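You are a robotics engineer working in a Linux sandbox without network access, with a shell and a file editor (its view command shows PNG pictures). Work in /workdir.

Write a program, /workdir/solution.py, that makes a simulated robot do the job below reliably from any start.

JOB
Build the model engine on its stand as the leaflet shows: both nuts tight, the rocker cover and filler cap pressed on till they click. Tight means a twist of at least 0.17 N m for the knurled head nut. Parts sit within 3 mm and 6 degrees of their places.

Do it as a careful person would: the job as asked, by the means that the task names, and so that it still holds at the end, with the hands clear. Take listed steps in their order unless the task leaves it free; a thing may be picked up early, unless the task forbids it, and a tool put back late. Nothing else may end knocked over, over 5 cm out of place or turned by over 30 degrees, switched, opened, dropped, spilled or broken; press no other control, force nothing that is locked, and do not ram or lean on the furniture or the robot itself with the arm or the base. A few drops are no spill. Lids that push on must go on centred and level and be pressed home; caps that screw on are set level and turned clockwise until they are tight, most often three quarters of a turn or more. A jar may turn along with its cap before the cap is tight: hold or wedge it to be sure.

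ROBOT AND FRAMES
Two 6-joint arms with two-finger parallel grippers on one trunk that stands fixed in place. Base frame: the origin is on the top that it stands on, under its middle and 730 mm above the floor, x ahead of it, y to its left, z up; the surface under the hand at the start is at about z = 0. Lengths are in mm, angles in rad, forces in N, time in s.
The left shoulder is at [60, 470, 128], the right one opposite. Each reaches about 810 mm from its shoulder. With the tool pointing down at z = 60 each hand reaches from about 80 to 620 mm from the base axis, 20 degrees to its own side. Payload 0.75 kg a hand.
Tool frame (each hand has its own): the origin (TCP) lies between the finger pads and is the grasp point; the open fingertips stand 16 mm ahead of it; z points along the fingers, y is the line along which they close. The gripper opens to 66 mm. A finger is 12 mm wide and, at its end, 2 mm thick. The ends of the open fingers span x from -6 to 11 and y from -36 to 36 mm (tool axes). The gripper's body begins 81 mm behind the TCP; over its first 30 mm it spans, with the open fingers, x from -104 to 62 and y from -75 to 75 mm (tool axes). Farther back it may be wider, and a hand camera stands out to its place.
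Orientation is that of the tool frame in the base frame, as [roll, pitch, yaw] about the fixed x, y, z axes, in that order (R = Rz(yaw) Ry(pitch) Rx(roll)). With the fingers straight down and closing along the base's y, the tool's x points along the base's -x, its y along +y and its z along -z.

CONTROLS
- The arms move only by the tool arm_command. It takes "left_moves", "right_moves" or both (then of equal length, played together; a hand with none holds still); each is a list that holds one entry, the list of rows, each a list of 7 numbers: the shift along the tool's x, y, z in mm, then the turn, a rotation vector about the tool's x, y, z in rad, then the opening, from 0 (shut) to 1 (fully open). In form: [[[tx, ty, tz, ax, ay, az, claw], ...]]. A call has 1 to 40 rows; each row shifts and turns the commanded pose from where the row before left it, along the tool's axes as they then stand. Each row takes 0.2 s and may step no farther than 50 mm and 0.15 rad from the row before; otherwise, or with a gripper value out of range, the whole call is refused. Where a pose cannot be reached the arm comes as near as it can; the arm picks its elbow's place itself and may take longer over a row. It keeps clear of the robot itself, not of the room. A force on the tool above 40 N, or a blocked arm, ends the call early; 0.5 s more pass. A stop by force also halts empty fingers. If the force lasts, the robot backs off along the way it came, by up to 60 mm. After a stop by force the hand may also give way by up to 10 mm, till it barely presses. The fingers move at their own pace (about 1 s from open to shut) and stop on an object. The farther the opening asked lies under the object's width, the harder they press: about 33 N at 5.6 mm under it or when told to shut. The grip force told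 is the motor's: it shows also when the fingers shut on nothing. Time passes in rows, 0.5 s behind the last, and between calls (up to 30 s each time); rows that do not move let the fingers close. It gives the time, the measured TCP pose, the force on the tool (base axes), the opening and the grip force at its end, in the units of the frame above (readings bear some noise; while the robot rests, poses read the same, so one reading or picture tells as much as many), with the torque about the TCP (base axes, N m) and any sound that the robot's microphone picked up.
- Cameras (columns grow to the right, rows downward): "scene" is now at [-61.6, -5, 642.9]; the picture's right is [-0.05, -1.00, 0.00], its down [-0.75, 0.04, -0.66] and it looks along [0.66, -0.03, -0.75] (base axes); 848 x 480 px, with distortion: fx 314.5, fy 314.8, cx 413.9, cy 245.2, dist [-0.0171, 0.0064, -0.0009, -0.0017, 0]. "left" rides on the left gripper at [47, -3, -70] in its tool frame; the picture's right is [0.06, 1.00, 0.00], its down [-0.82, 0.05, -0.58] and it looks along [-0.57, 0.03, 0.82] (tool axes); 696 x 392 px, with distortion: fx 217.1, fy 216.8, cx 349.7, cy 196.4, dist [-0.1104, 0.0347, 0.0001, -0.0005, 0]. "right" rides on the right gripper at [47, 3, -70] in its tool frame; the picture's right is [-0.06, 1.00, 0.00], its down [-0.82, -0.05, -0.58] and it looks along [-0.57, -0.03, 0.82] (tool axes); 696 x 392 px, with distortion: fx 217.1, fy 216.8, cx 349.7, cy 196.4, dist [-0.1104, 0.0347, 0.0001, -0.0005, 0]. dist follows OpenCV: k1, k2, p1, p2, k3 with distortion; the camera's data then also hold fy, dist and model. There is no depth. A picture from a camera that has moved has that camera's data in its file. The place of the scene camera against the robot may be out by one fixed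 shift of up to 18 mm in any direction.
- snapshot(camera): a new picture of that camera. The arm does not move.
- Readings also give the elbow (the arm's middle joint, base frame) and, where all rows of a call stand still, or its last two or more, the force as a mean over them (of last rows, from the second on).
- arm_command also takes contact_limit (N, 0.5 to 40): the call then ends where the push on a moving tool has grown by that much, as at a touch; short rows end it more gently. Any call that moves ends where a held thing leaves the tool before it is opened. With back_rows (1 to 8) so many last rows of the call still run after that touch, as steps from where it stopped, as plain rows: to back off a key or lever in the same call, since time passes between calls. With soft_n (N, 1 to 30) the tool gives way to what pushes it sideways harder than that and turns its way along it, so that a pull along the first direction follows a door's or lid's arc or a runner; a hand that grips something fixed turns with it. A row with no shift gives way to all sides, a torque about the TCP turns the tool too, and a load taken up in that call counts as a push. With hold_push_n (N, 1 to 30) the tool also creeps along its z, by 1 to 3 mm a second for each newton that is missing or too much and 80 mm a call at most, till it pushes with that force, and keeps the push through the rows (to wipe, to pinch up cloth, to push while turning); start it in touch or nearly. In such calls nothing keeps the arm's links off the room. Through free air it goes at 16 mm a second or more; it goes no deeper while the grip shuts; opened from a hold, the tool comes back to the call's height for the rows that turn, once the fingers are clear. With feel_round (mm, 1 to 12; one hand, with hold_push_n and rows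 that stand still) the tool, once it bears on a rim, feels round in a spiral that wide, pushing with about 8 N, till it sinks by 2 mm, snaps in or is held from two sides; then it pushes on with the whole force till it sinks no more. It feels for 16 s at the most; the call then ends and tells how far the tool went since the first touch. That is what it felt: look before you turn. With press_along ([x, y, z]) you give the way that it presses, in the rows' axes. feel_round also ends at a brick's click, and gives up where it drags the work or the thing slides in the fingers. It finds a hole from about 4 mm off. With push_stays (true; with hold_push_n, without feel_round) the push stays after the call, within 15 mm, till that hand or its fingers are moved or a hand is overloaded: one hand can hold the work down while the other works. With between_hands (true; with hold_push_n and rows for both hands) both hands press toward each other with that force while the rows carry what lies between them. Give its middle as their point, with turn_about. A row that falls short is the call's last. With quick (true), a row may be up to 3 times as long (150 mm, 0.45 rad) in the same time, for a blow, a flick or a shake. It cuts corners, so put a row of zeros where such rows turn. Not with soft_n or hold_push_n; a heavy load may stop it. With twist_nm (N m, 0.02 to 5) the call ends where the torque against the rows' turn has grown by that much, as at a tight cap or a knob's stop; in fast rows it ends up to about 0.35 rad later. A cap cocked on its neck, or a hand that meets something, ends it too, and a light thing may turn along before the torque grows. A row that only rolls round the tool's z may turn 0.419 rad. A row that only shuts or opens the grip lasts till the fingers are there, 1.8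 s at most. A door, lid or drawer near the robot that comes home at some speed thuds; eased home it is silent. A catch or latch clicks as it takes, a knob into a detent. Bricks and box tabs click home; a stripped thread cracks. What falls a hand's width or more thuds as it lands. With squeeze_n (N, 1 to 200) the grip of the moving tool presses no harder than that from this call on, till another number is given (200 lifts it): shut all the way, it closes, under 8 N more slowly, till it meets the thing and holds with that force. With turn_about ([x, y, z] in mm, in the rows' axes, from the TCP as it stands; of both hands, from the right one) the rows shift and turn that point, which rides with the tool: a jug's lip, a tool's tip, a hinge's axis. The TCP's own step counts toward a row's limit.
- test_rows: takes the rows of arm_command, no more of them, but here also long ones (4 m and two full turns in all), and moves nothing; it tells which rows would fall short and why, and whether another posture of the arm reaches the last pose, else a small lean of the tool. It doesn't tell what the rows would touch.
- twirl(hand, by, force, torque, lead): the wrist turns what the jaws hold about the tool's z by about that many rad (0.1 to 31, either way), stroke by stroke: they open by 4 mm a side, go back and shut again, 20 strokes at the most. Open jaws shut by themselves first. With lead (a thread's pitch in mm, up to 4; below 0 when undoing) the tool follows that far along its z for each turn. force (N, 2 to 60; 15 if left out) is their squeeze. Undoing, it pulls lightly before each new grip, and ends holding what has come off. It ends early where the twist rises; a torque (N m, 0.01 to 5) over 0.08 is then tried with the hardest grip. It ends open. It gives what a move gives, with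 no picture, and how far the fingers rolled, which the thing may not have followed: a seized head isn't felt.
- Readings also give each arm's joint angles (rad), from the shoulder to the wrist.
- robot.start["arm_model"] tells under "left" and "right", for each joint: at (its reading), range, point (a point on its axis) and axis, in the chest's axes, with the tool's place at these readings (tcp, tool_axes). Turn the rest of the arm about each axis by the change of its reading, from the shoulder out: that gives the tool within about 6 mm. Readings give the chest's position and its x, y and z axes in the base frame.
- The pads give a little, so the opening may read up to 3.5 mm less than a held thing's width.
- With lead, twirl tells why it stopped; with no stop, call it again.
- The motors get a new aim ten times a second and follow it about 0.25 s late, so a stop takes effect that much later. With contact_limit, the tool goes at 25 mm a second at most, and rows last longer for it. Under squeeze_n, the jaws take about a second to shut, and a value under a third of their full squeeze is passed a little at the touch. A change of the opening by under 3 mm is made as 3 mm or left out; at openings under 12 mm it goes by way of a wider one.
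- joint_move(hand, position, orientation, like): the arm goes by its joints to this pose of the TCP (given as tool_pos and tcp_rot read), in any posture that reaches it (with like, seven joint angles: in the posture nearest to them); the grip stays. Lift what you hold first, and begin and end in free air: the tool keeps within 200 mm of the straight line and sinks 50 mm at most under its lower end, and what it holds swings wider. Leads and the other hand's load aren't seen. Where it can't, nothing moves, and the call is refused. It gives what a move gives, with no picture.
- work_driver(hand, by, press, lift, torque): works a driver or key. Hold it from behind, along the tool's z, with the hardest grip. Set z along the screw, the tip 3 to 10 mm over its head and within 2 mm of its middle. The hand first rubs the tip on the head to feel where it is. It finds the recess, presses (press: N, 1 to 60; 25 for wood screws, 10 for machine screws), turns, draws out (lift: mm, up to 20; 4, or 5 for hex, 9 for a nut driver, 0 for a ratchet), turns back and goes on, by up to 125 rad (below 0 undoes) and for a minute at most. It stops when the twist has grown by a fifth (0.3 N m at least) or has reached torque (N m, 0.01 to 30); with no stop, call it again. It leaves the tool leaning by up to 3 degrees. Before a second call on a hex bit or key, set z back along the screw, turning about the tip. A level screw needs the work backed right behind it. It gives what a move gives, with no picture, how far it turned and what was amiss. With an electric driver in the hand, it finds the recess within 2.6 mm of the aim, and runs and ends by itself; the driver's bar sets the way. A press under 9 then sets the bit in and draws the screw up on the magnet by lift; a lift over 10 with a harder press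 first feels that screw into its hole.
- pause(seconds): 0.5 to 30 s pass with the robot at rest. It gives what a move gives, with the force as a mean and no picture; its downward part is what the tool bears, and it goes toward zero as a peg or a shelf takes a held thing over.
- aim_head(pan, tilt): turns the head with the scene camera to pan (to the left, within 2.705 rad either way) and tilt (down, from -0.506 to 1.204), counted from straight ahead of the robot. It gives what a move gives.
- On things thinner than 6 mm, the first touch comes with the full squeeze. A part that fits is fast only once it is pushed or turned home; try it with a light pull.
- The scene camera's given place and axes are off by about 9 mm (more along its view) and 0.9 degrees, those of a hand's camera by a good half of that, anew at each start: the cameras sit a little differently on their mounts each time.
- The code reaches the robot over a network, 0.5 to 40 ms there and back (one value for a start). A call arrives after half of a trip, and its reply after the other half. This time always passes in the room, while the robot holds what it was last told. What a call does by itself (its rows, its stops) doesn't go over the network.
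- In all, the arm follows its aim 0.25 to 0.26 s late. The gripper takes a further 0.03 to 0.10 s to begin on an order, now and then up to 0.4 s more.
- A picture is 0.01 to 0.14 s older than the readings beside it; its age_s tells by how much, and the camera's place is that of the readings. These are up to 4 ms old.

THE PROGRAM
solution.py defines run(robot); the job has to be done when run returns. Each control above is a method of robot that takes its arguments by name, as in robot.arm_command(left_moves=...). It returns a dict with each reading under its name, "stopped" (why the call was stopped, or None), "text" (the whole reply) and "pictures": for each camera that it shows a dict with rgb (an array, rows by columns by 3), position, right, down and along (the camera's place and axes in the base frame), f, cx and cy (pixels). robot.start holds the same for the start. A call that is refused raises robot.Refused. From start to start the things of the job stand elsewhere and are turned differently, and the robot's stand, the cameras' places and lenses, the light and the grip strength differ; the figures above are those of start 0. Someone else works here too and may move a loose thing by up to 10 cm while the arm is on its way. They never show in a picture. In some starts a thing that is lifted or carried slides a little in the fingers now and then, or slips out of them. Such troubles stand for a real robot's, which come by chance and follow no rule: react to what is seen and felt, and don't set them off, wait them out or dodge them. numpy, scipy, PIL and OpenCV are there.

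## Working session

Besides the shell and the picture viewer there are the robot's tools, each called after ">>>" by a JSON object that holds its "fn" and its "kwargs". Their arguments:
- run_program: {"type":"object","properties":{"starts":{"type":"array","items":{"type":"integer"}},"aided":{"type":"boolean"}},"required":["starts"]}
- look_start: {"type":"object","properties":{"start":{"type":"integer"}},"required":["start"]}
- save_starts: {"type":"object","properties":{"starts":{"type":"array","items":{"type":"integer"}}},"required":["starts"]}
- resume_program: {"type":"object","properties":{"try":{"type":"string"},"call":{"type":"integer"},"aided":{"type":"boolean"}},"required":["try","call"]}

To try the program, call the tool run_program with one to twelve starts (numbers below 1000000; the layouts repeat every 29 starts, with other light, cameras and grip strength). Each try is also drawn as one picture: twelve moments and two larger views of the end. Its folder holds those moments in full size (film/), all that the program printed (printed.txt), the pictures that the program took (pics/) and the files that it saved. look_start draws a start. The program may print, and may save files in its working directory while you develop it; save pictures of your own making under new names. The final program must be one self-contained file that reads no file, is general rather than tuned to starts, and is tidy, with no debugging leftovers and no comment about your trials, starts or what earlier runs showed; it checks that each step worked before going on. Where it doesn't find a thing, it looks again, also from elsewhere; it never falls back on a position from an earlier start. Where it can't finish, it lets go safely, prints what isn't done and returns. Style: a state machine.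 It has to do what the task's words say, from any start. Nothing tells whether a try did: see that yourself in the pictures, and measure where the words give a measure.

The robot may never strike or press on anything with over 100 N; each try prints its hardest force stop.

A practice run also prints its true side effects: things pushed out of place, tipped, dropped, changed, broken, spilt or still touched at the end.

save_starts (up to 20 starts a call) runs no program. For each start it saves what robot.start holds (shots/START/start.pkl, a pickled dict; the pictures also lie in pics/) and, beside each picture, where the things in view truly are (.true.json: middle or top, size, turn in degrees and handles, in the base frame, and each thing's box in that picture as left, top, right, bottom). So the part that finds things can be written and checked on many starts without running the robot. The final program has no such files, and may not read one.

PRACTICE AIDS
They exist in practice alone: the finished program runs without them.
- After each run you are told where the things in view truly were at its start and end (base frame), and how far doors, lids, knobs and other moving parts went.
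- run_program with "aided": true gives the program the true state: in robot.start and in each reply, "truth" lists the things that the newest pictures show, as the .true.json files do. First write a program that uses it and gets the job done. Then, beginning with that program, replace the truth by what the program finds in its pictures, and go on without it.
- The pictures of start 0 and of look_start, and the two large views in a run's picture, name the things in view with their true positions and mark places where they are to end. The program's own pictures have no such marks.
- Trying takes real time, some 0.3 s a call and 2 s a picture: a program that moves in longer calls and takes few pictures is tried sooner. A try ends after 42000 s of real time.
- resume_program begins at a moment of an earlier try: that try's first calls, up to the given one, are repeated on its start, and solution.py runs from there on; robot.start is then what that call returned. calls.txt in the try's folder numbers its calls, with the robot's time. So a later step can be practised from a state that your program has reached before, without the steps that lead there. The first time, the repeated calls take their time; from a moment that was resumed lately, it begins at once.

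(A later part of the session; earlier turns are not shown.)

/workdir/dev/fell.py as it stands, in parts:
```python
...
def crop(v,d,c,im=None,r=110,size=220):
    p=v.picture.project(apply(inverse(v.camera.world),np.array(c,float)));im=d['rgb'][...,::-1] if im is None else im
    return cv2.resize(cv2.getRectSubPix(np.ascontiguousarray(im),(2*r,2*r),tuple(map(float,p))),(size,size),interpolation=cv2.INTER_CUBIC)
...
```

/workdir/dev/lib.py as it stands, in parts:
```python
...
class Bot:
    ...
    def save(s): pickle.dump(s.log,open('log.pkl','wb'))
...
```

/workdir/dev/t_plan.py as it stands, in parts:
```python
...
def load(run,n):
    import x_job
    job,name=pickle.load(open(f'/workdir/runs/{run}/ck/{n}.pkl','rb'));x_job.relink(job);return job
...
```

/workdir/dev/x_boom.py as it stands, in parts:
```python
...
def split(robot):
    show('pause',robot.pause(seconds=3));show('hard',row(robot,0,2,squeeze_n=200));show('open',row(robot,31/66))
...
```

View /workdir/runs/081_start540/film.png

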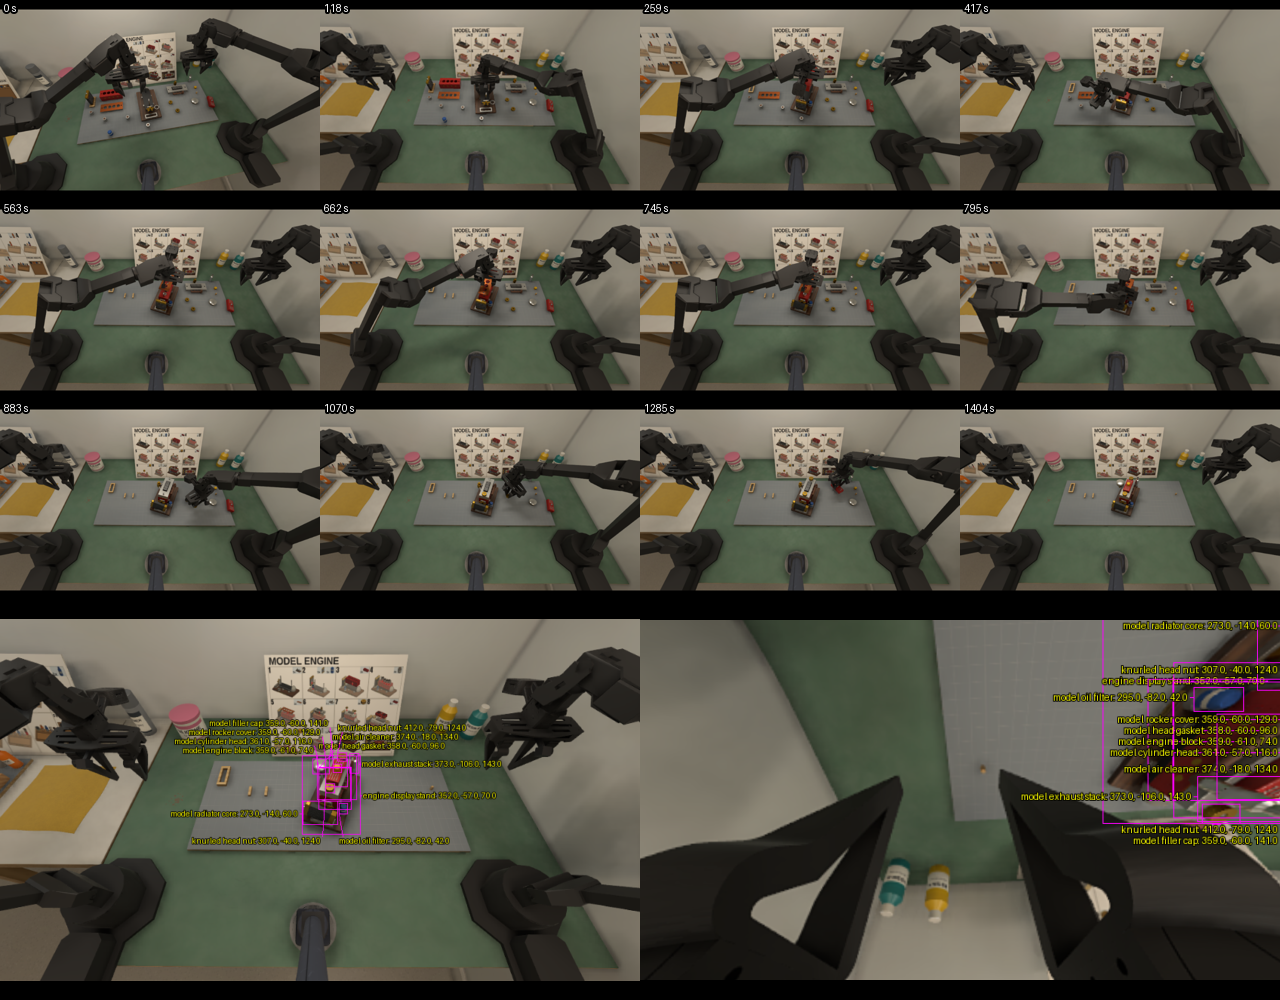

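```bash
cd /workdir; cmp solution.py sol_081.py && echo is081; ls runs/081_start540/film; ls runs/081_start540/pics/*.png | sed 's/.*\///;s/.png//' | tr '\n' ' '; grep -n "pause\|joint_move" runs/081_start540/calls.txt | head -20; grep -n "fell short" -B25 -A6 src/g_arm.py
```

```text
is081
00_0s.png
01_118s.png
02_259s.png
03_417s.png
04_563s.png
05_662s.png
06_745s.png
07_795s.png
08_883s.png
09_1070s.png
10_1285s.png
11_1404s.png
000_left 000_right 000_scene 004_scene 007_left 009_left 012_left 014_left 015_left 018_left 022_right 025_right 027_right 030_right 031_right 033_right 036_scene 038_left 041_left 043_left 046_left 049_left 053_right 055_right 058_right 060_right 062_right 065_right 068_right 070_right 072_right 076_right 081_right 084_right 086_right 088_right 091_right 096_right 1008_right 1015_right 1025_right 1036_right 1045_right 1055_right 109_left 1106_right 1108_right 1110_right 1113_right 1115_right 1117_right 111_left 1124_right 1126_right 1128_right 1130_right 1133_right 1135_right 1136_scene 1138_right 113_left 1140_right 1142_right 1144_right 1150_right 1153_right 1155_right 1157_right 1159_right 1162_right 1164_right 1165_scene 1167_right 1169_right 1171_right 1173_right 1181_right 1184_right 1186_right 1188_right 1190_right 1193_right 1195_right 1196_scene 1198_right 119_left 1200_right 1202_right 1204_right 1206_right 1213_right 1216_right 1218_right 121_left 1220_right 1222_right 1225_right 1227_right 1228_scene 122_scene 1230_right 1232_right 1236_right 1238_right 1244_right 1247_right 124_left 126_left 127_scene 129_left 131_left 133_left 135_left 142_left 145_left 158_right 160_right 162_right 165_right 168_right 169_scene 171_right 173_right 175_right 189_right 193_right 196_left 198_left 201_left 204_left 206_left 207_scene 210_left 211_scene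 213_left 215_left 219_left 222_left 223_scene 225_left 227_left 233_left 234_left 237_scene 238_left 239_scene 241_left 242_scene 244_left 246_left 248_left 251_left 252_scene 254_left 256_left 261_left 262_left 265_scene 266_left 267_scene 269_left 270_scene 272_left 274_left 276_left 279_left 280_scene 282_left 284_left 289_left 291_left 294_left 303_left 306_left 352_right 354_right 356_right 359_right 362_right 363_scene 365_right 367_right 369_right 371_right 373_right 377_right 382_right 391_right 397_right 399_right 401_right 410_right 412_right 413_scene 415_right 417_right 419_right 421_right 424_right 428_right 435_right 438_left 440_left 442_left 445_left 447_left 448_scene 450_left 452_left 454_left 463_left 469_right 474_right 477_left 479_left 481_left 484_left 486_left 487_scene 489_left 491_left 493_left 495_left 497_left 504_left 509_left 520_left 522_left 524_left 526_left 531_left 534_left 535_scene 537_left 538_scene 540_left 542_left 544_left 547_left 548_scene 550_left 552_left 554_left 556_left 558_left 562_left 564_left 567_left 569_left 573_left 576_left 579_left 582_left 585_left 588_left 589_left 592_scene 593_left 594_scene 596_left 597_scene 599_left 601_left 603_left 608_left 609_scene 611_left 613_left 615_left 617_left 619_left 625_left 626_left 629_scene 630_left 631_scene 633_left 635_left 637_left 640_left 641_scene 643_left 645_left 647_left 649_left 654_left 655_left 658_scene 659_left 661_left 663_left 665_left 667_left 669_left 671_left 678_left 679_left 682_scene 683_left 684_scene 686_left 687_scene 689_left 691_left 693_left 699_scene 701_left 702_scene 704_left 706_left 708_left 711_left 712_scene 714_left 716_left 718_left 720_left 724_left 725_left 728_scene 729_left 730_scene 732_left 733_scene 735_left 737_left 739_left 742_left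 743_scene 745_left 747_left 751_left 753_left 756_left 759_left 762_left 765_left 768_left 772_left 774_left 777_left 780_right 782_right 784_right 787_right 789_right 790_scene 792_right 794_right 796_right 801_right 802_scene 804_right 806_right 808_right 810_right 812_right 814_right 816_right 827_right 830_right 832_right 834_right 836_right 840_right 842_right 843_scene 845_right 847_right 849_right 851_right 853_right 857_right 863_right 870_right 879_right 887_right 895_right 904_right 912_right 920_right 932_right 942_right 944_right 946_right 948_right 951_right 953_right 954_scene 956_right 958_right 960_right 962_right 964_right 966_right 968_right 973_right 979_right 986_right 997_right 1:1 2.4 s joint_move
2:2 3.5 s joint_move
192:192 262.9 s joint_move
425:425 463.1 s joint_move
571:571 643.1 s joint_move
660:660 718.2 s pause
662:662 719.0 s joint_move
762:762 832.4 s joint_move
888:888 1037.9 s joint_move
999:999 1227.5 s joint_move
1191:1191 1386.3 s joint_move
127-            self.aim = aim
128-        return rows
129-
130-    def send(self, aims, still=0):
131-        if self.play(self.rows_to(aims + aims[-1:] * still)):
132-            raise Stopped(self.reply['stopped'])
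133-
134-    def aims_for(self, way):
135-        """Aims that lead each joint along a way of motor angles by as much as its friction takes."""
136-        if not self.aim_known and self.has_room():
137-            self.take_aim(self.motors + self.friction(self.motors)[0] - self.bias)
138-        lead, last, aims = 0, self.motors, []
139-        for q in way:
140-            middle, band = self.friction(q)
141-            lead, last = np.clip(lead + (q - last) / 0.0015, -1, 1), q
142-            aims.append(q + middle + lead * band)
143-        return aims
144-
145-    def follow(self, way, still=0):
146-        """Moves through free air, and learns from where the joints come to rest."""
147-        way = self.within_range(way)
148-        before = way[-2] if len(way) > 1 else self.motors
149-        self.send(self.aims_for(way), still)
150-        if length(self.linkage.tool(way[-1])[:3, 3] - self.reading[:3, 3]) > 18:
151-            self.aim, self.aim_known = self.motors, False
152:            raise Stopped('the arm fell short')
153-        if self.force[2] > self.TOUCH:
154-            return
155-        middle, band = self.friction(self.motors)
156-        lead = self.aim - self.motors - middle
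157-        moved = np.abs(way[-1] - before) > 0.002
158-        self.bias += np.where(moved, 0.6 * (lead - band * np.sign(way[-1] - before)), lead - np.clip(lead, -band, band))
```

```bash
cd /workdir; python3 - <<'E'
from PIL import Image, ImageDraw
import glob,re
fs=sorted(glob.glob('runs/081_start540/pics/*_scene.png'),key=lambda f:int(re.findall(r'(\d+)_scene',f)[0]))
keep=[169,207,237,280,363,413,448,487,535,592,629,658,682,699,728,790,843,1228]
fs=[f for f in fs if int(re.findall(r'(\d+)_scene',f)[0]) in keep]
W=Image.new('RGB',(6*270,3*360))
for i,f in enumerate(fs):
    im=Image.open(f).crop((380,150,500,310)).resize((270,360),Image.LANCZOS).point(lambda v:min(255,int(255*(v/255)**0.6)))
    ImageDraw.Draw(im).text((4,4),f.split('/')[-1],fill='yellow');W.paste(im,((i%6)*270,(i//6)*360))
W.save('pics/a.png')
E
```

```text
(no output)
```

View /workdir/pics/a.png

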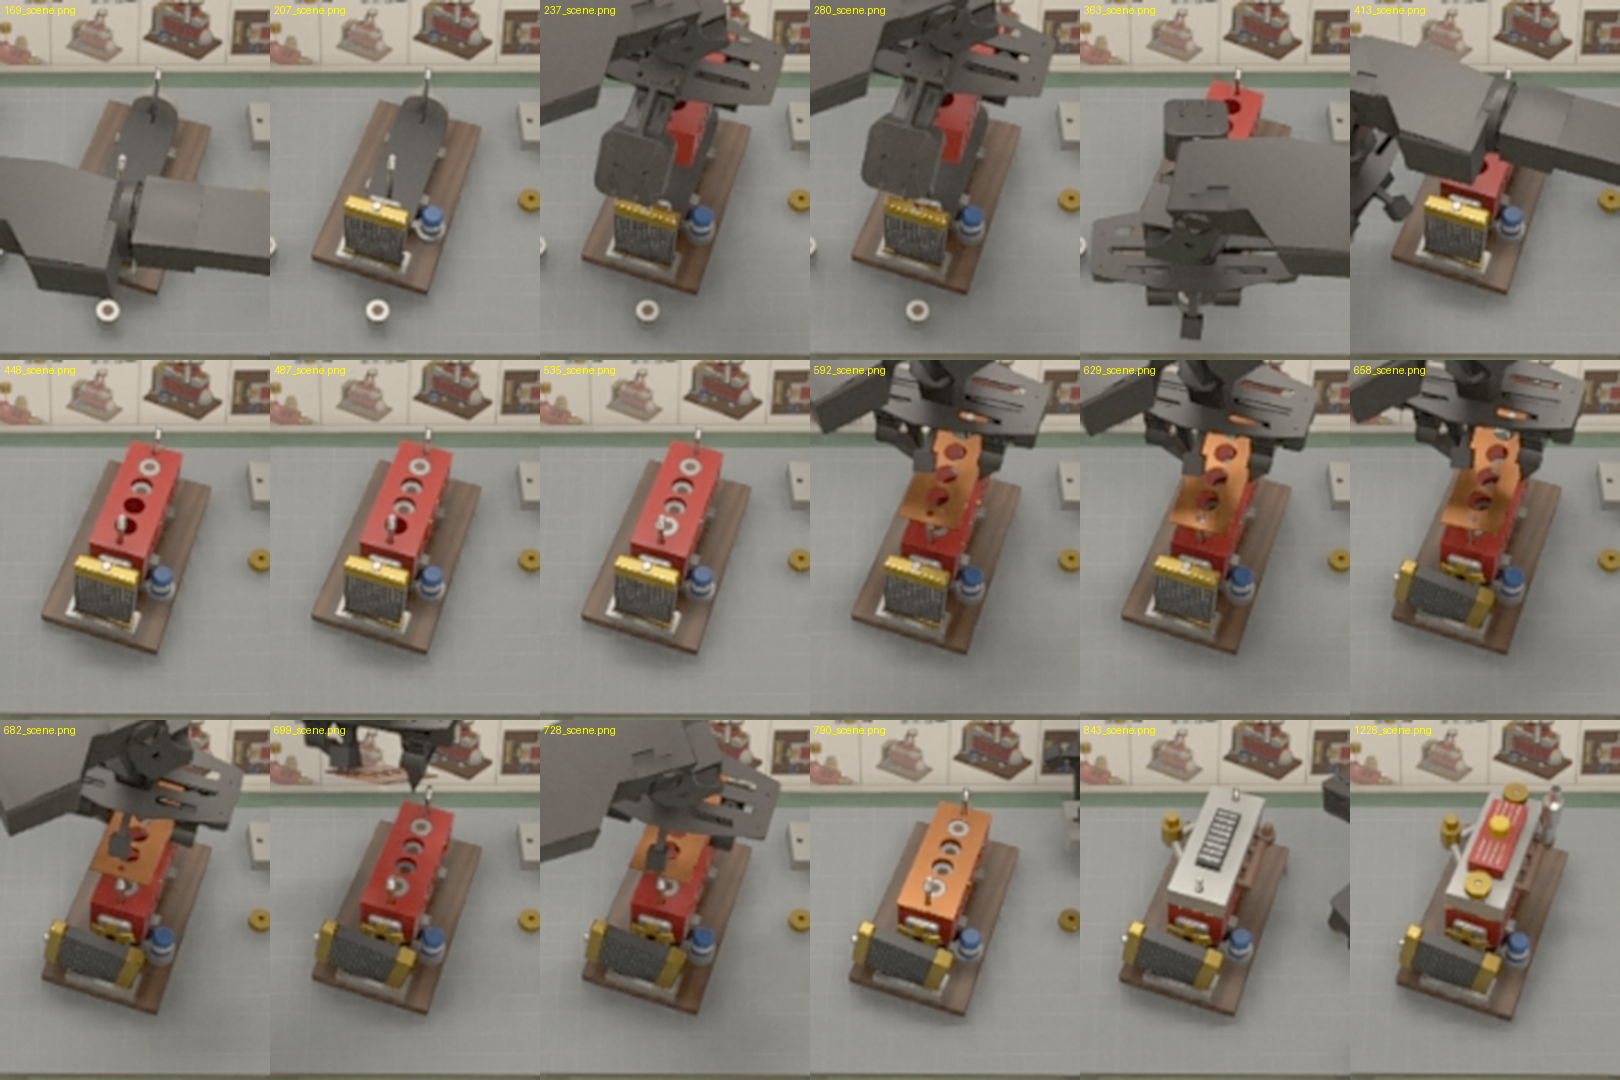

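```bash
cd /workdir; python3 - <<'E'
from PIL import Image, ImageDraw
import json
R='runs/081_start540/'
W=Image.new('RGB',(4*400,3*330))
g=lambda v:min(255,int(255*(v/255)**0.6))
for i,n in enumerate(['548_scene','597_scene','609_scene','631_scene','641_scene','658_scene','687_scene','712_scene']):
    im=Image.open(R+f'pics/{n}.png').crop((320,105,560,303)).resize((400,330),Image.LANCZOS).point(g)
    ImageDraw.Draw(im).text((4,4),n,fill='yellow');W.paste(im,((i%4)*400,(i//4)*330))
for i,n in enumerate(['633_left','637_left','640_left','649_left']):
    im=Image.open(R+f'pics/{n}.png').crop((110,0,586,392)).resize((400,330),Image.LANCZOS).point(g)
    ImageDraw.Draw(im).text((4,4),n,fill='yellow');W.paste(im,(i*400,660))
W.save('pics/a.png')
import glob,re
for f in sorted(glob.glob(R+'pics/*_left.json'),key=lambda f:int(re.findall(r'(\d+)_left',f)[0])):
    n=int(re.findall(r'(\d+)_left',f)[0])
    if 531<=n<=760:
        j=json.load(open(f));print(n,*[round(v) for v in j['position']],'|',*[round(v,2) for v in j['along']],end=' ;; ')
E
sed -n 215,390p src/l_handling.py
```

```text
531 379 249 63 | -0.02 -0.9 -0.44 ;; 534 379 250 98 | -0.02 -0.89 -0.45 ;; 537 293 -29 202 | 0.87 -0.28 -0.41 ;; 540 293 -28 203 | 0.87 -0.28 -0.41 ;; 542 270 -67 193 | 0.87 -0.28 -0.4 ;; 544 312 19 197 | 0.87 -0.28 -0.4 ;; 547 295 -29 186 | 0.87 -0.28 -0.41 ;; 550 314 -23 199 | 0.72 -0.33 -0.6 ;; 552 295 -30 188 | 0.85 -0.29 -0.44 ;; 554 295 -30 179 | 0.84 -0.28 -0.46 ;; 556 295 -31 181 | 0.84 -0.28 -0.46 ;; 558 296 -30 182 | 0.84 -0.27 -0.46 ;; 562 296 -28 170 | 0.84 -0.28 -0.46 ;; 564 296 -29 163 | 0.84 -0.28 -0.46 ;; 567 298 -30 167 | 0.82 -0.28 -0.5 ;; 569 298 -30 159 | 0.82 -0.27 -0.5 ;; 573 303 -32 170 | 0.78 -0.25 -0.58 ;; 576 307 -30 174 | 0.74 -0.27 -0.62 ;; 579 308 -29 173 | 0.73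 -0.27 -0.63 ;; 582 310 -29 176 | 0.71 -0.28 -0.64 ;; 585 309 -28 178 | 0.72 -0.29 -0.64 ;; 588 309 -27 179 | 0.71 -0.3 -0.64 ;; 589 309 -27 179 | 0.71 -0.3 -0.64 ;; 593 308 -27 200 | 0.72 -0.29 -0.63 ;; 596 307 -24 219 | 0.74 -0.33 -0.59 ;; 599 306 -24 217 | 0.74 -0.32 -0.59 ;; 601 274 -47 209 | 0.74 -0.32 -0.6 ;; 603 325 26 211 | 0.73 -0.32 -0.6 ;; 608 307 -29 198 | 0.73 -0.3 -0.62 ;; 611 310 -26 196 | 0.73 -0.3 -0.62 ;; 613 310 -26 195 | 0.73 -0.29 -0.61 ;; 615 307 -28 193 | 0.73 -0.3 -0.61 ;; 617 307 -28 194 | 0.73 -0.29 -0.61 ;; 619 307 -28 194 | 0.74 -0.29 -0.61 ;; 625 307 -26 181 | 0.74 -0.3 -0.6 ;; 626 307 -26 181 | 0.74 -0.3 -0.6 ;; 630 307 -26 198 | 0.72 -0.3 -0.62 ;; 633 305 -24 219 | 0.72 -0.35 -0.6 ;; 635 287 -47 211 | 0.65 -0.39 -0.66 ;; 637 326 26 218 | 0.64 -0.4 -0.65 ;; 640 316 -21 202 | 0.69 -0.34 -0.64 ;; 643 314 -21 196 | 0.68 -0.34 -0.65 ;; 645 312 -25 196 | 0.71 -0.32 -0.63 ;; 647 309 -28 196 | 0.72 -0.31 -0.62 ;; 649 310 -27 192 | 0.72 -0.31 -0.62 ;; 654 309 -26 181 | 0.72 -0.31 -0.62 ;; 655 309 -26 181 | 0.72 -0.31 -0.62 ;; 659 311 -26 199 | 0.69 -0.32 -0.65 ;; 661 312 -26 197 | 0.69 -0.33 -0.65 ;; 663 310 -24 196 | 0.71 -0.31 -0.63 ;; 665 310 -28 196 | 0.71 -0.3 -0.63 ;; 667 308 -29 193 | 0.72 -0.3 -0.62 ;; 669 309 -27 195 | 0.73 -0.3 -0.62 ;; 671 310 -27 195 | 0.73 -0.3 -0.62 ;; 678 309 -25 183 | 0.73 -0.3 -0.61 ;; 679 309 -25 183 | 0.73 -0.3 -0.61 ;; 683 300 -30 187 | 0.82 -0.26 -0.52 ;; 686 322 -17 222 | 0.69 -0.38 -0.61 ;; 689 322 -18 229 | 0.7 -0.39 -0.61 ;; 691 298 -34 206 | 0.65 -0.42 -0.63 ;; 693 358 42 211 | 0.64 -0.43 -0.64 ;; 701 322 -18 222 | 0.69 -0.39 -0.6 ;; 704 323 -18 221 | 0.7 -0.38 -0.61 ;; 706 291 -48 210 | 0.69 -0.37 -0.62 ;; 708 344 32 216 | 0.68 -0.38 -0.62 ;; 711 326 -21 209 | 0.69 -0.37 -0.62 ;; 714 319 -18 205 | 0.71 -0.32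 -0.63 ;; 716 304 -26 188 | 0.83 -0.32 -0.45 ;; 718 292 -29 175 | 0.89 -0.28 -0.37 ;; 720 295 -29 175 | 0.89 -0.27 -0.37 ;; 724 295 -28 170 | 0.89 -0.29 -0.36 ;; 725 295 -28 170 | 0.89 -0.29 -0.36 ;; 729 294 -28 182 | 0.88 -0.29 -0.37 ;; 732 293 -30 200 | 0.89 -0.28 -0.36 ;; 735 292 -30 196 | 0.89 -0.28 -0.36 ;; 737 270 -69 191 | 0.89 -0.27 -0.36 ;; 739 308 18 195 | 0.89 -0.28 -0.37 ;; 742 293 -29 184 | 0.89 -0.28 -0.36 ;; 745 291 -31 172 | 0.89 -0.28 -0.36 ;; 747 291 -31 172 | 0.89 -0.28 -0.36 ;; 751 292 -28 158 | 0.89 -0.29 -0.35 ;; 753 293 -30 152 | 0.89 -0.29 -0.35 ;; 756 291 -28 143 | 0.9 -0.3 -0.32 ;; 759 288 -27 138 | 0.92 -0.31 -0.25 ;;             self.watch_seat()
        if self.kind.spans_studs:
            for side in (-55, 55):
                arm.go(lifted(arm, pose(side * self.seat[:3, 1]) @ self.over_seat(depth + 22)), still=1)
                self.watch_seat()
            arm.go(self.over_seat(depth + 22))
        arm.go(self.over_seat(depth + 12), 10, 1)
        self.watch_seat()
        self.watch_from_afar()

    def watch_from_afar(self):
        """The scene camera sees from the side how a large part hangs in the fingers."""
        if self.kind.ways != ROUND and self.host is self.world.stand:
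            self.world.look(None, (self.part, SLID))

    def align(self, offset):
        """Holds the part just over its seat, so far off to the side."""
        for attempt in range(6):
            self.arm.come_down(pose(offset) @ self.over_seat(self.kind.depth + 5))
            self.watch_seat()
            aside, twist = self.miss()
            print('   align', offset, aside, round(twist / DEG, 1), round(self.height() - self.kind.depth, 1))  # DEBUG
            if length(aside - offset) + 0.7 * self.kind.size * abs(twist) < 0.8 + 0.15 * attempt:
                return
        if length(aside - offset) > 4:
            self.arm.aim_known = False
            raise Setback(f'the {self.kind.name} could not be held over its seat')

    def learn_from_rim(self):
        """A part that has met the rim of its seat shows at what height it truly is."""
        self.watch_seat()
        print('   rim', round(self.height() - self.kind.depth, 1), self.miss()[0], end='')  # DEBUG
        if -2 < self.height() - self.kind.depth < 5:
            self.part.oversize.loosen()
            relative = pose((self.kind.depth - self.height()) * Z) @ inverse(self.host.world) @ self.part.world
            self.part.pin(self.host, relative, spread((50, 50, 0.5), 90))
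        print(' ->', round(self.height() - self.kind.depth, 1), self.miss()[0], round(100 * self.part.oversize.share, 1))  # DEBUG

    def thread(self, force):
        """Works the part down over the tips of the studs, and tells whether it is past their shoulders."""
        kind, past = self.kind, self.kind.depth - STUD_TIP - 5
        self.lower(kind.depth - 4.5, force, 5)
        self.watch_seat()
        for _ in range(9):
            print('   thread', round(self.height() - past - 5, 1), round(self.askew(), 1), self.miss()[0])  # DEBUG
            if not (kind.rest + 3 if kind.rest else past) < self.upper_end() < kind.depth - 3:
                break
            if self.askew() > 2.5:
                self.level()
            self.arm.wiggle(-4.5 * self.seat[:3, 2] - np.clip(self.miss()[0], -1.2, 1.2), self.part.local[:3, 3])
            self.watch_seat()
        return self.upper_end() < past

    def slide_in(self, force):
        """Lets the part down onto its seat and presses it home, and tells whether it went all the way."""
        kind, play = self.kind, 12 if self.kind.spans_studs else max(4.5, self.kind.height / 8)
        if kind.spans_studs:
            started = self.thread(force)
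        else:
            started = self.lower(kind.depth - 4, force) <= kind.depth - (2.5 if kind.clicks else 4) or self.clicked
        if kind.name == 'gasket' or not started:
            return started and length(self.miss()[0]) < 6
        if kind.rest:
            self.lower(kind.rest + 1.5, kind.force + 5)
        elif length(self.miss()[0]) < play + 0.5 and (kind.clicks or 1.5 < self.lower(-3, 5) < 12):
            self.lower(-3, 40 if kind.clicks else 15 if kind.spans_studs else 25, 5)
        self.jolted(max(length(self.miss()[0]) / 2, 0.7))
        self.watch_seat()
        print('   end', round(self.height(), 1), self.miss()[0], round(self.askew(), 1))  # DEBUG
        if kind.clicks:
            return self.clicked
        return self.height() < kind.rest + 4 and length(self.miss()[0]) < play and self.askew() < 6

    def askew(self):
        """By how much the part's one end is higher than its middle."""
        return self.kind.size * abs((inverse(self.seat) @ self.part.world)[2, 0])

    def upper_end(self):
        return self.height() + self.askew()

    def level(self):
        """A part that is held back at one end tips in the fingers, and would jam on the studs."""
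        self.arm.push(pose(self.miss()[0] / 2) @ self.over_seat(self.upper_end() + 1))

    def back_out(self):
        if self.kind.spans_studs:
            self.level()
        self.rise(self.kind.depth + 10 - self.height())

    def get_clear(self):
        if self.move.mounts and length(self.miss()[0]) < 12 and self.height() < self.kind.depth + 5:
            self.back_out()
        self.rise(15)

    def leave_on_seat(self):
        kind, gasket = self.kind, self.world.named('gasket')
        self.release(self.host, kind.width + 8)
        self.part.seat_at(self.spot, spread((0.4, 0.4, 0.2 + kind.rest / 3), 0.4))
        if kind.name == 'head':
            gasket.seat_at(pose(gasket.kind.seats[0]), spread(0.4, 0.4))

    def insert(self):
        """Tries the likeliest untried place for the seat, allowing for how the hand drifted on its last ways down."""
        chance, drift = (1 + (length(self.OFFSETS) / 1.2) ** 2) ** -2, NIL
        for attempt in range(4 if self.kind.clicks else 7 if self.kind.ways == ROUND else 10):
            self.align(self.OFFSETS[chance.argmax()] - drift)
            aside = self.miss()[0]
            if self.slide_in(min(5 * (attempt + (not self.kind.clicks)), self.kind.force)):
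                return self.leave_on_seat()
            self.jolted()
            self.learn_from_rim()
            drift = (drift + np.clip(self.miss()[0] - aside, -3, 3) * (self.height() > self.kind.depth - 3)) / 2
            chance *= 1 - 0.85 * np.exp(-(length(self.OFFSETS - aside - drift) / 1.1) ** 2)
            self.back_out()
            self.watch_from_afar()
            if not self.sees_seat():
                self.carry()
        raise Setback(f'the {self.kind.name} would not go onto its seat')

    def in_place(self):
        """A gasket may still hang on the studs, as the head takes it down; a nut on its thread can only be too high."""
        off = twist_of(inverse(self.spot) @ self.kind.most_like(self.part.local, self.spot))
        print('   seated', self.part.found, off * (1, 1, 1, 57, 57, 57))  # DEBUG
        if self.kind.name == 'gasket':
            return length(off[:2]) < 3 and off[2] < self.kind.depth - 8
        if self.kind.name == 'nut':
            return off[2] < 4
        return length(off[:3]) < 4 and length(off[3:]) < 7 * DEG

    def look_at_seat(self):
        """Looks for the part on its seat, from other sides too where it is not seen in place."""
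        world, part = self.world, self.part
        sought = (part, spread((2, 2, 4), 4)) if self.kind.ways == ROUND else (part, spread((10, 5, 4), 4), 0.56)
        focus, eyes, seen = ((world.stand, NUDGED), sought), [], False
        self.rise(45)
        self.jolted()
        view = world.look(self.arm, *focus)
        while view:
            print('   share', round(view.fits[part].share, 2))  # DEBUG
            seen |= view.shows(part)
            eyes.append(view.camera.world[:3, 3])
            if (seen and self.in_place()) or len(eyes) == 3:
                break
            view = visit(world, apply(part.world, part.kind.height * Z), *focus, lowest=60, unlike=eyes, subject=part)
        return seen

    def write_off(self):
        """Takes a part that has left the fingers as loose, unless it is on its seat and needs no pressing home."""
        part, kind = self.part, self.kind
        over_seat = self.move.mounts and length(self.miss()[0]) < 5
        if over_seat:
            part.hand_to(self.host)
            part.seat_at(self.spot, spread((0.7, 0.7, 1 + kind.rest / 2), 1))
        part.found = over_seat and self.look_at_seat()
        part.mounted = part.found and length(self.miss()[0]) < 3 and (kind.name == 'piston' or not kind.force)
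        if not part.mounted:
            part.hand_to(GROUND)

    def push_piston(self):
        """Pushes the piston down its bore with one fingertip, and tells whether it is down."""
        world, kind, bore = self.world, self.kind, self.spot[0, 3]
        self.rise(45)
        arm, axes, tip = piston_push(world, self.host.world @ pose((bore, 0, self.host.kind.height)))
        if not arm:
            raise Setback('no finger can reach into the bore')
        self.arm, arm.opening, self.spot = arm, WIDEST, pose((bore, 0, BORES[bore]))

        def over(height):
            return pose(apply(self.host.world, (bore, 0, self.host.kind.height + height)) - axes @ tip, axes)

        park(world, arm)
        fly(world, arm, lifted(arm, over(kind.rest + 30)))
        self.jolted()
        if not world.look(arm, (world.stand, NUDGED), (self.host, None, 0.45)).shows(self.host):
            raise Setback('the stand is not where it was')
        for _ in range(4):
```

View /workdir/pics/a.png

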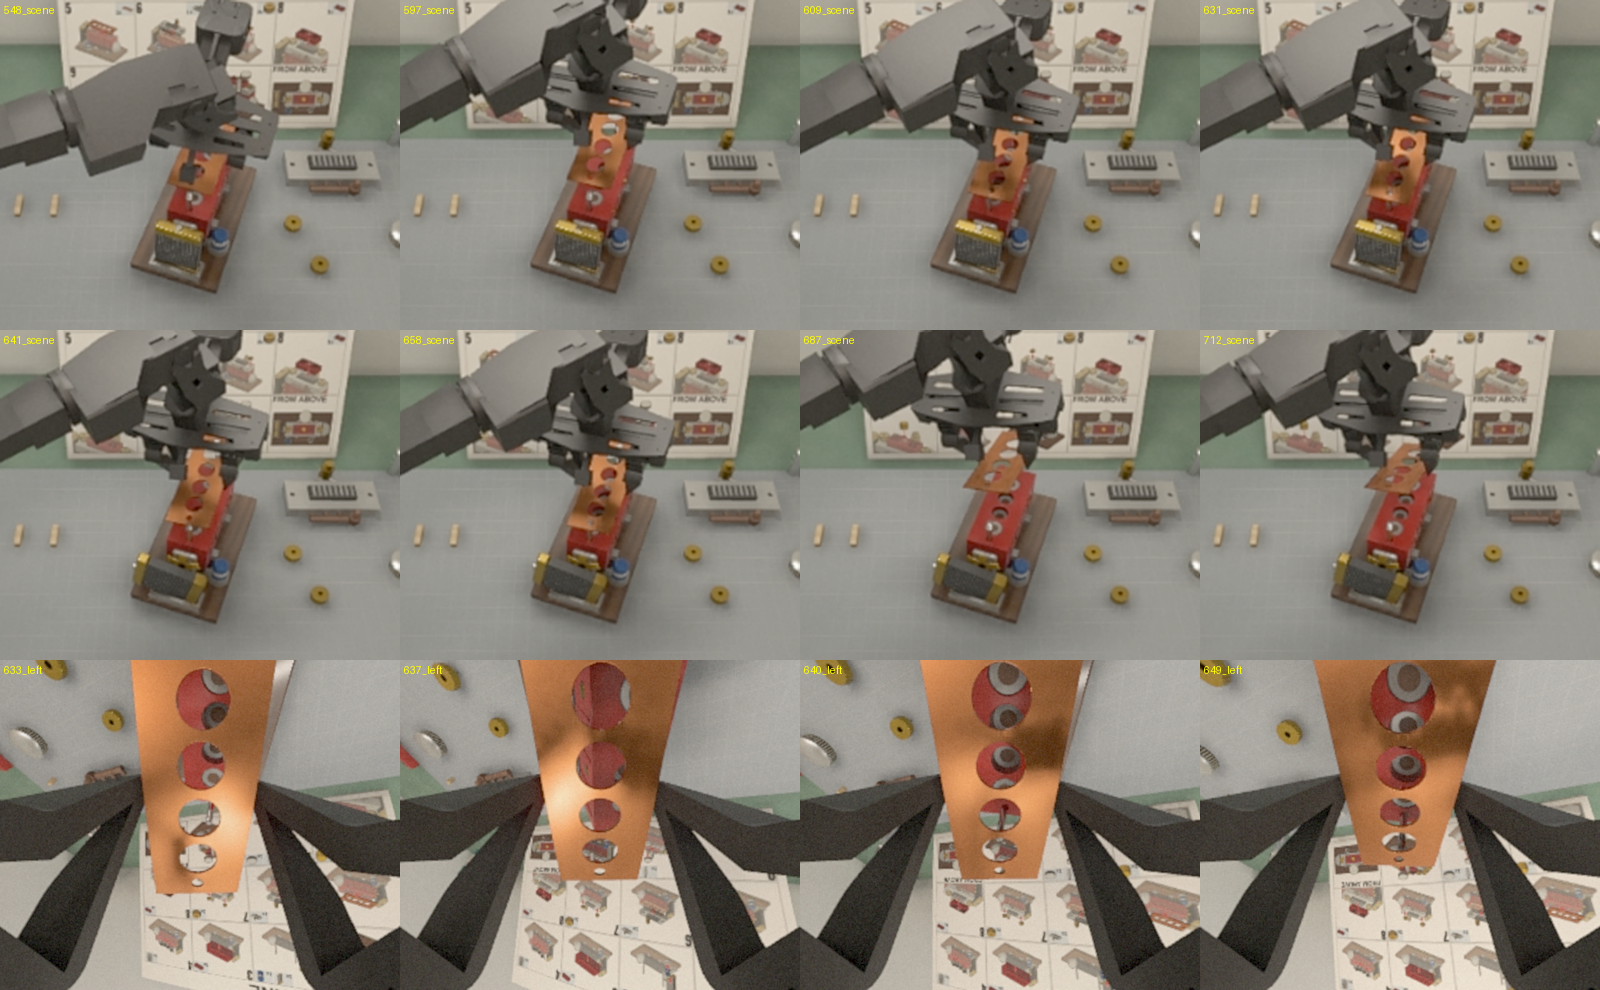

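>>> {"fn": "run_program", "kwargs": {"starts": [558,598]}}

```text
start 558: the program ran to its end; ended at 1075 s after 908 calls; force stops 0; side effects: none; picture: runs/082_start558/film.png
truly, at the start (base frame, mm): engine display stand middle [376.0, -32.0, 70.0], turned -179.0 degrees; model engine block middle [471.0, 182.0, 30.0], turned 83.0 degrees; model piston middle [269.0, 78.0, 21.0], turned -140.0 degrees; model piston middle [229.0, 267.0, 21.0], turned 64.0 degrees; model piston middle [272.0, 287.0, 21.0], turned 75.0 degrees; model piston middle [510.0, 310.0, 21.0], turned 89.0 degrees; model head gasket middle [392.0, 165.0, 19.0], turned -90.0 degrees; model cylinder head middle [461.0, -252.0, 28.0], turned -90.0 degrees; model air cleaner middle [333.0, -349.0, 18.0], turned 169.0 degrees; model exhaust stack middle [269.0, -127.0, 39.0], turned 104.0 degrees; model radiator core middle [452.0, 283.0, 54.0], turned -90.0 degrees; model oil filter middle [176.0, 103.0, 10.0], turned -90.0 degrees; knurled head nut middle [299.0, -288.0, 16.0], turned -50.0 degrees; knurled head nut middle [304.0, -403.0, 16.0], turned -83.0 degrees; model rocker cover middle [360.0, -227.0, 21.0], turned -90.0 degrees; model filler cap middle [231.0, -71.0, 16.0], turned 108.0 degrees
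truly, at the end (base frame, mm): engine display stand middle [356.0, -47.0, 70.0], turned 162.0 degrees; model engine block middle [349.0, -44.0, 74.0], turned -18.0 degrees; model piston middle [337.0, -40.0, 75.0], turned 172.0 degrees; model piston middle [314.0, -32.0, 82.0], turned 91.0 degrees; model piston middle [361.0, -48.0, 75.0], turned 41.0 degrees; model piston middle [385.0, -56.0, 82.0], turned 73.0 degrees; model head gasket middle [349.0, -44.0, 96.0], turned -18.0 degrees; model cylinder head middle [347.0, -48.0, 116.0], turned 162.0 degrees; model air cleaner middle [334.0, -86.0, 134.0], turned -129.0 degrees; model exhaust stack middle [334.0, 1.0, 143.0], turned 111.0 degrees; model radiator core middle [441.0, -75.0, 70.0], turned -18.0 degrees; model oil filter middle [411.0, -21.0, 42.0], turned -63.0 degrees; knurled head nut middle [402.0, -62.0, 124.0], turned -43.0 degrees; knurled head nut middle [296.0, -27.0, 124.0], turned -27.0 degrees; model rocker cover middle [348.0, -44.0, 129.0], turned 162.0 degrees; model filler cap middle [348.0, -44.0, 141.0], turned 135.0 degrees
The engine is built.

start 598: the program ran to its end; ended at 987 s after 862 calls; force stops 0; side effects: none; picture: runs/082_start598/film.png
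truly, at the start (base frame, mm): engine display stand middle [357.0, -45.0, 70.0], turned 3.0 degrees; model engine block middle [462.0, 170.0, 30.0], turned -90.0 degrees; model piston middle [352.0, 281.0, 21.0], turned -96.0 degrees; model piston middle [217.0, -25.0, 21.0], turned 81.0 degrees; model piston middle [295.0, 203.0, 21.0], turned -116.0 degrees; model piston middle [284.0, 79.0, 21.0], turned 31.0 degrees; model head gasket middle [377.0, 170.0, 19.0], turned -90.0 degrees; model cylinder head middle [444.0, -247.0, 28.0], turned -90.0 degrees; model air cleaner middle [328.0, -330.0, 18.0], turned 18.0 degrees; model exhaust stack middle [501.0, -355.0, 39.0], turned 95.0 degrees; model radiator core middle [437.0, 288.0, 54.0], turned -90.0 degrees; model oil filter middle [210.0, 170.0, 26.0], turned -51.0 degrees; knurled head nut middle [345.0, -181.0, 16.0], turned -42.0 degrees; knurled head nut middle [281.0, -206.0, 16.0], turned -67.0 degrees; model rocker cover middle [306.0, -426.0, 20.0], turned -16.0 degrees; model filler cap middle [436.0, -376.0, 16.0], turned 12.0 degrees
truly, at the end (base frame, mm): engine display stand middle [344.0, -54.0, 70.0], turned -7.0 degrees; model engine block middle [353.0, -56.0, 74.0], turned -8.0 degrees; model piston middle [316.0, -51.0, 82.0], turned -95.0 degrees; model piston middle [390.0, -61.0, 82.0], turned 82.0 degrees; model piston middle [340.0, -54.0, 75.0], turned -153.0 degrees; model piston middle [365.0, -58.0, 75.0], turned -4.0 degrees; model head gasket middle [352.0, -56.0, 96.0], turned 173.0 degrees; model cylinder head middle [353.0, -52.0, 116.0], turned -8.0 degrees; model air cleaner middle [359.0, -12.0, 134.0], turned 71.0 degrees; model exhaust stack middle [376.0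, -97.0, 143.0], turned 43.0 degrees; model radiator core middle [256.0, -43.0, 70.0], turned -7.0 degrees; model oil filter middle [295.0, -90.0, 42.0], turned -47.0 degrees; knurled head nut middle [408.0, -63.0, 124.0], turned -42.0 degrees; knurled head nut middle [297.0, -48.0, 124.0], turned -57.0 degrees; model rocker cover middle [353.0, -56.0, 129.0], turned -7.0 degrees; model filler cap middle [353.0, -56.0, 141.0], turned 50.0 degrees
The engine is built.
```

```bash
cd /workdir; cmp solution.py sol_081.py && echo is081; cat src/h_world.py | sed -n 1,163p; cat dev/harness.py | head -70; ls -d runs/*/ck | tail -30 | tr '\n' ' '
```

```text
is081
from g_arm import *
# ----------------------------------------------------------------------------
# The world: where the parts are believed to be, kept up to date by looking
# ----------------------------------------------------------------------------


NUDGED, SHIFTED = spread((3, 3, 0.3), (0.2, 0.2, 2)), spread((30, 30, 0.5), (0.3, 0.3, 10))
ROLLED = spread((4, 4, 1), (1, 1, 4))


class Part(Frame):
    need = 0.4      # the share of its edges that has to agree with a picture
    as_laid = True  # whether it can be taken to stand the way it was laid out

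    def __init__(self, belief, kind):
        super().__init__(belief)
        self.kind, self.name = kind, kind.name
        self.found = self.mounted = False
        self.oversize = Oversize(belief, 0.25 / np.ptp(kind.shape.rows[:, :3], axis=0).max())

    def seen_from(self, camera):
        """The pose at which its shape should show, and its twist for a change of each state."""
        relative, slope = self.belief.between(camera, self)
        nearer = inverse(relative)[:3, 3] - self.kind.height / 2 * Z
        slope[:3, self.oversize.slots] += nearer[:, None]
        return relative @ pose(self.oversize.share * nearer), slope

    def seat_at(self, spot, sigma):
        self.put(self.parent, self.kind.most_like(spot, self.local), sigma)
        self.mounted = True

    @property
    def shape(self):
        return self.mounted and self.kind.sunk or self.kind.shape_at(self.world)

    @property
    def middle(self):
        return apply(self.world, self.kind.height / 2 * Z)

    @property
    def pivot(self):
        """The axes in which it has leeway: those of the fingertips that hold it, or level ones on the table."""
        if self.held:
            return inverse(self.local) @ pose(12 * Z)
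        return pose(self.kind.height / 2 * Z, self.world[:3, :3].T) if self.parent is GROUND else np.eye(4)

    @property
    def held(self):
        return isinstance(self.parent, TrueTool)


class View:
    """A picture with the camera that took it."""

    def __init__(self, world, camera, data):
        self.world, self.camera, self.picture = world, camera, Picture(data)
        self.fits = {}
        into = inverse(camera.world)
        for arm in world.arms:
            tool = into @ arm.tool.world
            pieces = [apply(tool, finger_points(arm.width, side)) for side in (-1, 1)]
            if arm.camera is not camera:
                pieces += [apply(tool, corners) for corners in PALM.pieces()]
                joints = apply(into, arm.linkage.chain(arm.motors)[1])
                pieces += [(joints[i:i + 2, None] + lattice(*[(-28, 28)] * 3)).reshape(-1, 3) for i in (1, 2)]
            for corners in pieces:
                self.picture.paint(self.picture.blocked, corners, 4)

    def others(self, part):
        into = inverse(self.camera.world)
        open_host = part.parent if part and part.kind.sunk else None
        return [(other.shape, into @ other.world, 1.0) for other in self.world.present()
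                if other not in (part, open_host)]

    def match(self, part, leeway=0, pivot=np.eye(4)):
        """Fits a part where it is believed to be, with more leeway if it may have moved."""
        relative, slope = part.seen_from(self.camera)
        loose = adjoint(pivot) * leeway
        doubt = slope @ part.belief.cover @ slope.T + loose @ loose.T
        return best_fit(self.picture, part.shape, relative, doubt, self.others(part))

    def vouched_for(self, part):
        """Whether a large part that is mounted on it shows clearly where it should."""
        fits = (self.match(other) for other in self.world.present() if other.parent is part and other.kind.spans_studs)
        return any(fit.count > 50 and fit.share > 0.7 and fit.surprise < 3 for fit in fits)

    def shows(self, part):
        return part in self.fits and self.fits[part].good

    def track(self, part, leeway=None, need=0.0, carrier=None):
        """Takes in where a part shows, and tells whether it did. The leeway is its own, or that of a carrier."""
        fit, moved, mover = self.match(part), False, carrier or part
        if leeway is not None and fit.count >= Fit.FEWEST and (fit.share < 0.7 or fit.surprise > 4):
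            loose = self.match(part, leeway, inverse(part.world) @ mover.world @ mover.pivot)
            better = loose.share > (0.93 if fit.surprise > 4.5 else 1.35 if part.held else 1.15) * fit.share
            telling = loose.count >= max(0.5 * fit.count, min(40, fit.outline.facing / 4))
            if better and telling and not self.vouched_for(part):
                fit, moved = loose, True
        self.fits[part] = fit
        fit.good = bool(fit.share > max(need, part.need) + 0.1 * (fit.surprise > 4.5))
        if not fit.good:
            return False
        belief = self.world.belief
        if moved:
            mover.loosen(leeway, mover.pivot)
        if fit.surprise > 4.5:
            belief.cover[part.slots, part.slots] += np.outer(fit.shift, fit.shift) / 4
            self.camera.loosen(spread(0.05, 0.03))
            self.camera.parent.relax()
        belief.update(part.seen_from(self.camera)[1], fit.weight, fit.pull)
        return True


class World:
    def __init__(self, robot):
        self.robot, self.belief = robot, Belief()
        self.arms = [Arm(robot, side, self.belief) for side in ('left', 'right')]
        self.scene, self.whites = Frame(self.belief), {}
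        self.board, self.leaflet, self.stand = (Part(self.belief, kind) for kind in (BOARD, LEAFLET, STAND))
        self.parts = [Part(self.belief, kind) for kind in KINDS for _ in kind.seats]
        for arm in self.arms:
            self.check_mount(arm, robot.start['pictures'][arm.side])

    def present(self):
        return [part for part in [self.stand] + self.parts if part.found or part.mounted]

    def named(self, name):
        return next(part for part in [self.stand] + self.parts if part.name == name)

    def check_mount(self, arm, data):
        """Learns how a hand camera really sits from where its own fingers show."""
        relative, slope = self.belief.between(arm.camera, arm.tool)
        fit = best_fit(Picture(data), fingers_shape(arm.width), relative, slope @ self.belief.cover @ slope.T, ())
        if fit.share > 0.6:
            self.belief.update(slope, fit.weight, fit.pull)
        return fit.share > 0.6

    def view(self, arm=None):
        name = arm.side if arm else 'scene'
        data = self.robot.snapshot(camera=name)['pictures'][name]
        if arm:
            arm.stands_at(camera_pose(data) @ inverse(arm.mount))
        return View(self, arm.camera if arm else self.scene, data)

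    def look(self, arm, *focus):
        """Takes a picture, and takes in the parts in focus, each with its leeway, and then the large ones nearby."""
        view = self.view(arm)
        for sought in focus:
            view.track(*sought)
        for part in self.present():
            near = arm is None or length(part.middle - view.camera.world[:3, 3]) < 300
            if near and part.kind.ways != ROUND and not part.held and part not in view.fits:
                view.track(part, None, 0.5)
        return view

    def floor_at(self, place):
        return BOARD_TOP * (np.abs(apply(inverse(self.board.world), place)[..., :2]) < BOARD_HALF).all(-1)

    def edge_near(self, place):
        """The way out over the board's nearest edge, and how far beyond it a place lies."""
        local = apply(inverse(self.board.world), place)[:2]
        beyond = np.abs(local) - BOARD_HALF
        return self.board.world[:3, beyond.argmax()] * np.sign(local[beyond.argmax()]), beyond.max()
import sys,pickle,time,os,traceback,glob
import numpy as np
sys.path.append('/workdir/src')
import h_world as hw
np.set_printoptions(suppress=True,linewidth=220,precision=1)
class Rec:
    def __init__(s,robot,n=0):
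        s._r=robot;s.Refused=robot.Refused;s.n=n;s.calls=[];s.views=[];s.truth=robot.start.get('truth') or [];s.start={k:v for k,v in robot.start.items() if k!='truth'};s.clock=robot.start.get('clock',0);s.t0=time.time()
    def __getattr__(s,name):
        if name.startswith('_'): raise AttributeError(name)
        def f(**k):
            s.n+=1;t0=time.time()
            try: r=dict(getattr(s._r,name)(**k))
            except s.Refused as e: print(f'  [{s.n}] REFUSED',name,e);raise
            t=r.pop('truth',None)
            if t and name=='snapshot': s.truth=t
            s.clock=r.get('clock',s.clock);s.calls.append((s.n,name,k,{a:b for a,b in r.items() if a!='pictures'},t,time.time()-t0))
            extra={a:b for a,b in r.items() if not a.startswith(('left','right','chest','head','clock','text','pictures','stopped','stops so','taken','every row'))}
            if r.get('stopped') or extra: print(f'  [{s.n}] {name}',r.get('stopped'),extra)
            return r
        return f
    def __reduce__(s): return (current,())
REC=[None]
def current(): return REC[0]
_vi=hw.View.__init__
def vi(self,world,camera,data):
    _vi(self,world,camera,data);r=REC[0]
    if r is not None:
        flush();r.last=(r.n,'scene' if camera is world.scene else [a.side for a in world.arms if a.camera is camera][0],self)
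def flush():
    r=REC[0];l=r.__dict__.pop('last',None)
    if l: r.views.append((l[0],l[1],[(p.name,f.outline.pixels.astype('f4'),getattr(f,'hits',None),f.share,f.surprise,f.relative,getattr(f,'good',None)) for p,f in l[2].fits.items() if f.count>=14],l[2].camera.world))
hw.View.__init__=vi
def fits(v): return ' '.join(f'{p.name[-6:]}:{f.count},{f.share:.2f},{f.surprise:.1f}'+('' if getattr(f,'good',1) else '!') for p,f in v.fits.items() if f.count>=14)
def checkpoint(obj): os.makedirs('ck',exist_ok=True);pickle.dump(obj,open(f'ck/{REC[0].n}.pkl','wb'))
def main(robot,body,resume=None):
    sys.stdout=open('log.txt','w',buffering=1);r=REC[0]=Rec(robot,resume[1] if resume else 0)
    try: body(r,pickle.load(open(f'/workdir/runs/{resume[0]}/ck/{resume[1]}.pkl','rb')) if resume else None)
    except Exception: traceback.print_exc(file=sys.stdout);print('CRASH',file=sys.__stdout__)
    flush();pickle.dump((r.calls,r.views),open('rec.pkl','wb'));print('END',r.n,r.clock,round(time.time()-r.t0),round(time.process_time()))
runs/066_start463/ck runs/066_start464/ck runs/066_start465/ck runs/066_start468/ck runs/067_start461/ck runs/067_start463/ck runs/067_start465/ck runs/067_start468/ck runs/068_start472/ck runs/068_start473/ck runs/068_start474/ck runs/068_start475/ck runs/069_start476/ck runs/069_start477/ck runs/069_start478/ck runs/069_start479/ck runs/069_start480/ck runs/069_start481/ck runs/069_start482/ck runs/069_start483/ck runs/069_start484/ck runs/069_start485/ck runs/069_start486/ck runs/069_start487/ck runs/072_start477/ck runs/073_start477/ck runs/074_start477/ck runs/075_start477/ck runs/079_start523/ck runs/079_start526/ck 
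```

```bash
cd /workdir; for d in runs/081_start540 runs/081_start569 runs/082_start558 runs/082_start598; do echo $d $(stat -c '%y' $d/film.png | cut -c12-19) $(stat -c '%y' $d/solution.py | cut -c12-19) $(stat -c '%y' $d/pics/000_scene.png | cut -c12-19); done; stat -c '%y' pics/a.png sol_081.py; uptime; pgrep -af python | head
```

```text
runs/081_start540 00:00:00 12:47:26 00:00:00
runs/081_start569 00:00:00 12:47:30 00:00:00
runs/082_start558 00:00:00 14:41:49 00:00:00
runs/082_start598 00:00:00 14:41:48 00:00:00
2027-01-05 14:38:30.942691195 +0000
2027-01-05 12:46:48.239804548 +0000
 15:23:46 up 16:19,  0 users,  load average: 0.03, 0.05, 0.04
```

```bash
cd /workdir; for d in runs/080_start512 runs/080_start557 runs/081_start540 runs/081_start569 runs/082_start558 runs/082_start598; do echo $d begun $(stat -c '%y' $d/solution.py | cut -c12-19) dir $(stat -c '%y' $d | cut -c12-19) film $(stat -c '%z' $d/film.png | cut -c12-19) printed $(stat -c '%z' $d/printed.txt | cut -c12-19); done
```

```text
runs/080_start512 begun 11:20:48 dir 12:07:57 film 12:07:57 printed 12:07:32
runs/080_start557 begun 11:20:36 dir 12:05:31 film 12:05:31 printed 12:04:58
runs/081_start540 begun 12:47:26 dir 13:42:48 film 13:42:48 printed 13:42:10
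runs/081_start569 begun 12:47:30 dir 13:29:14 film 13:29:14 printed 13:28:46
runs/082_start558 begun 14:41:49 dir 15:23:19 film 15:23:19 printed 15:22:46
runs/082_start598 begun 14:41:48 dir 15:17:43 film 15:17:43 printed 15:17:15
```

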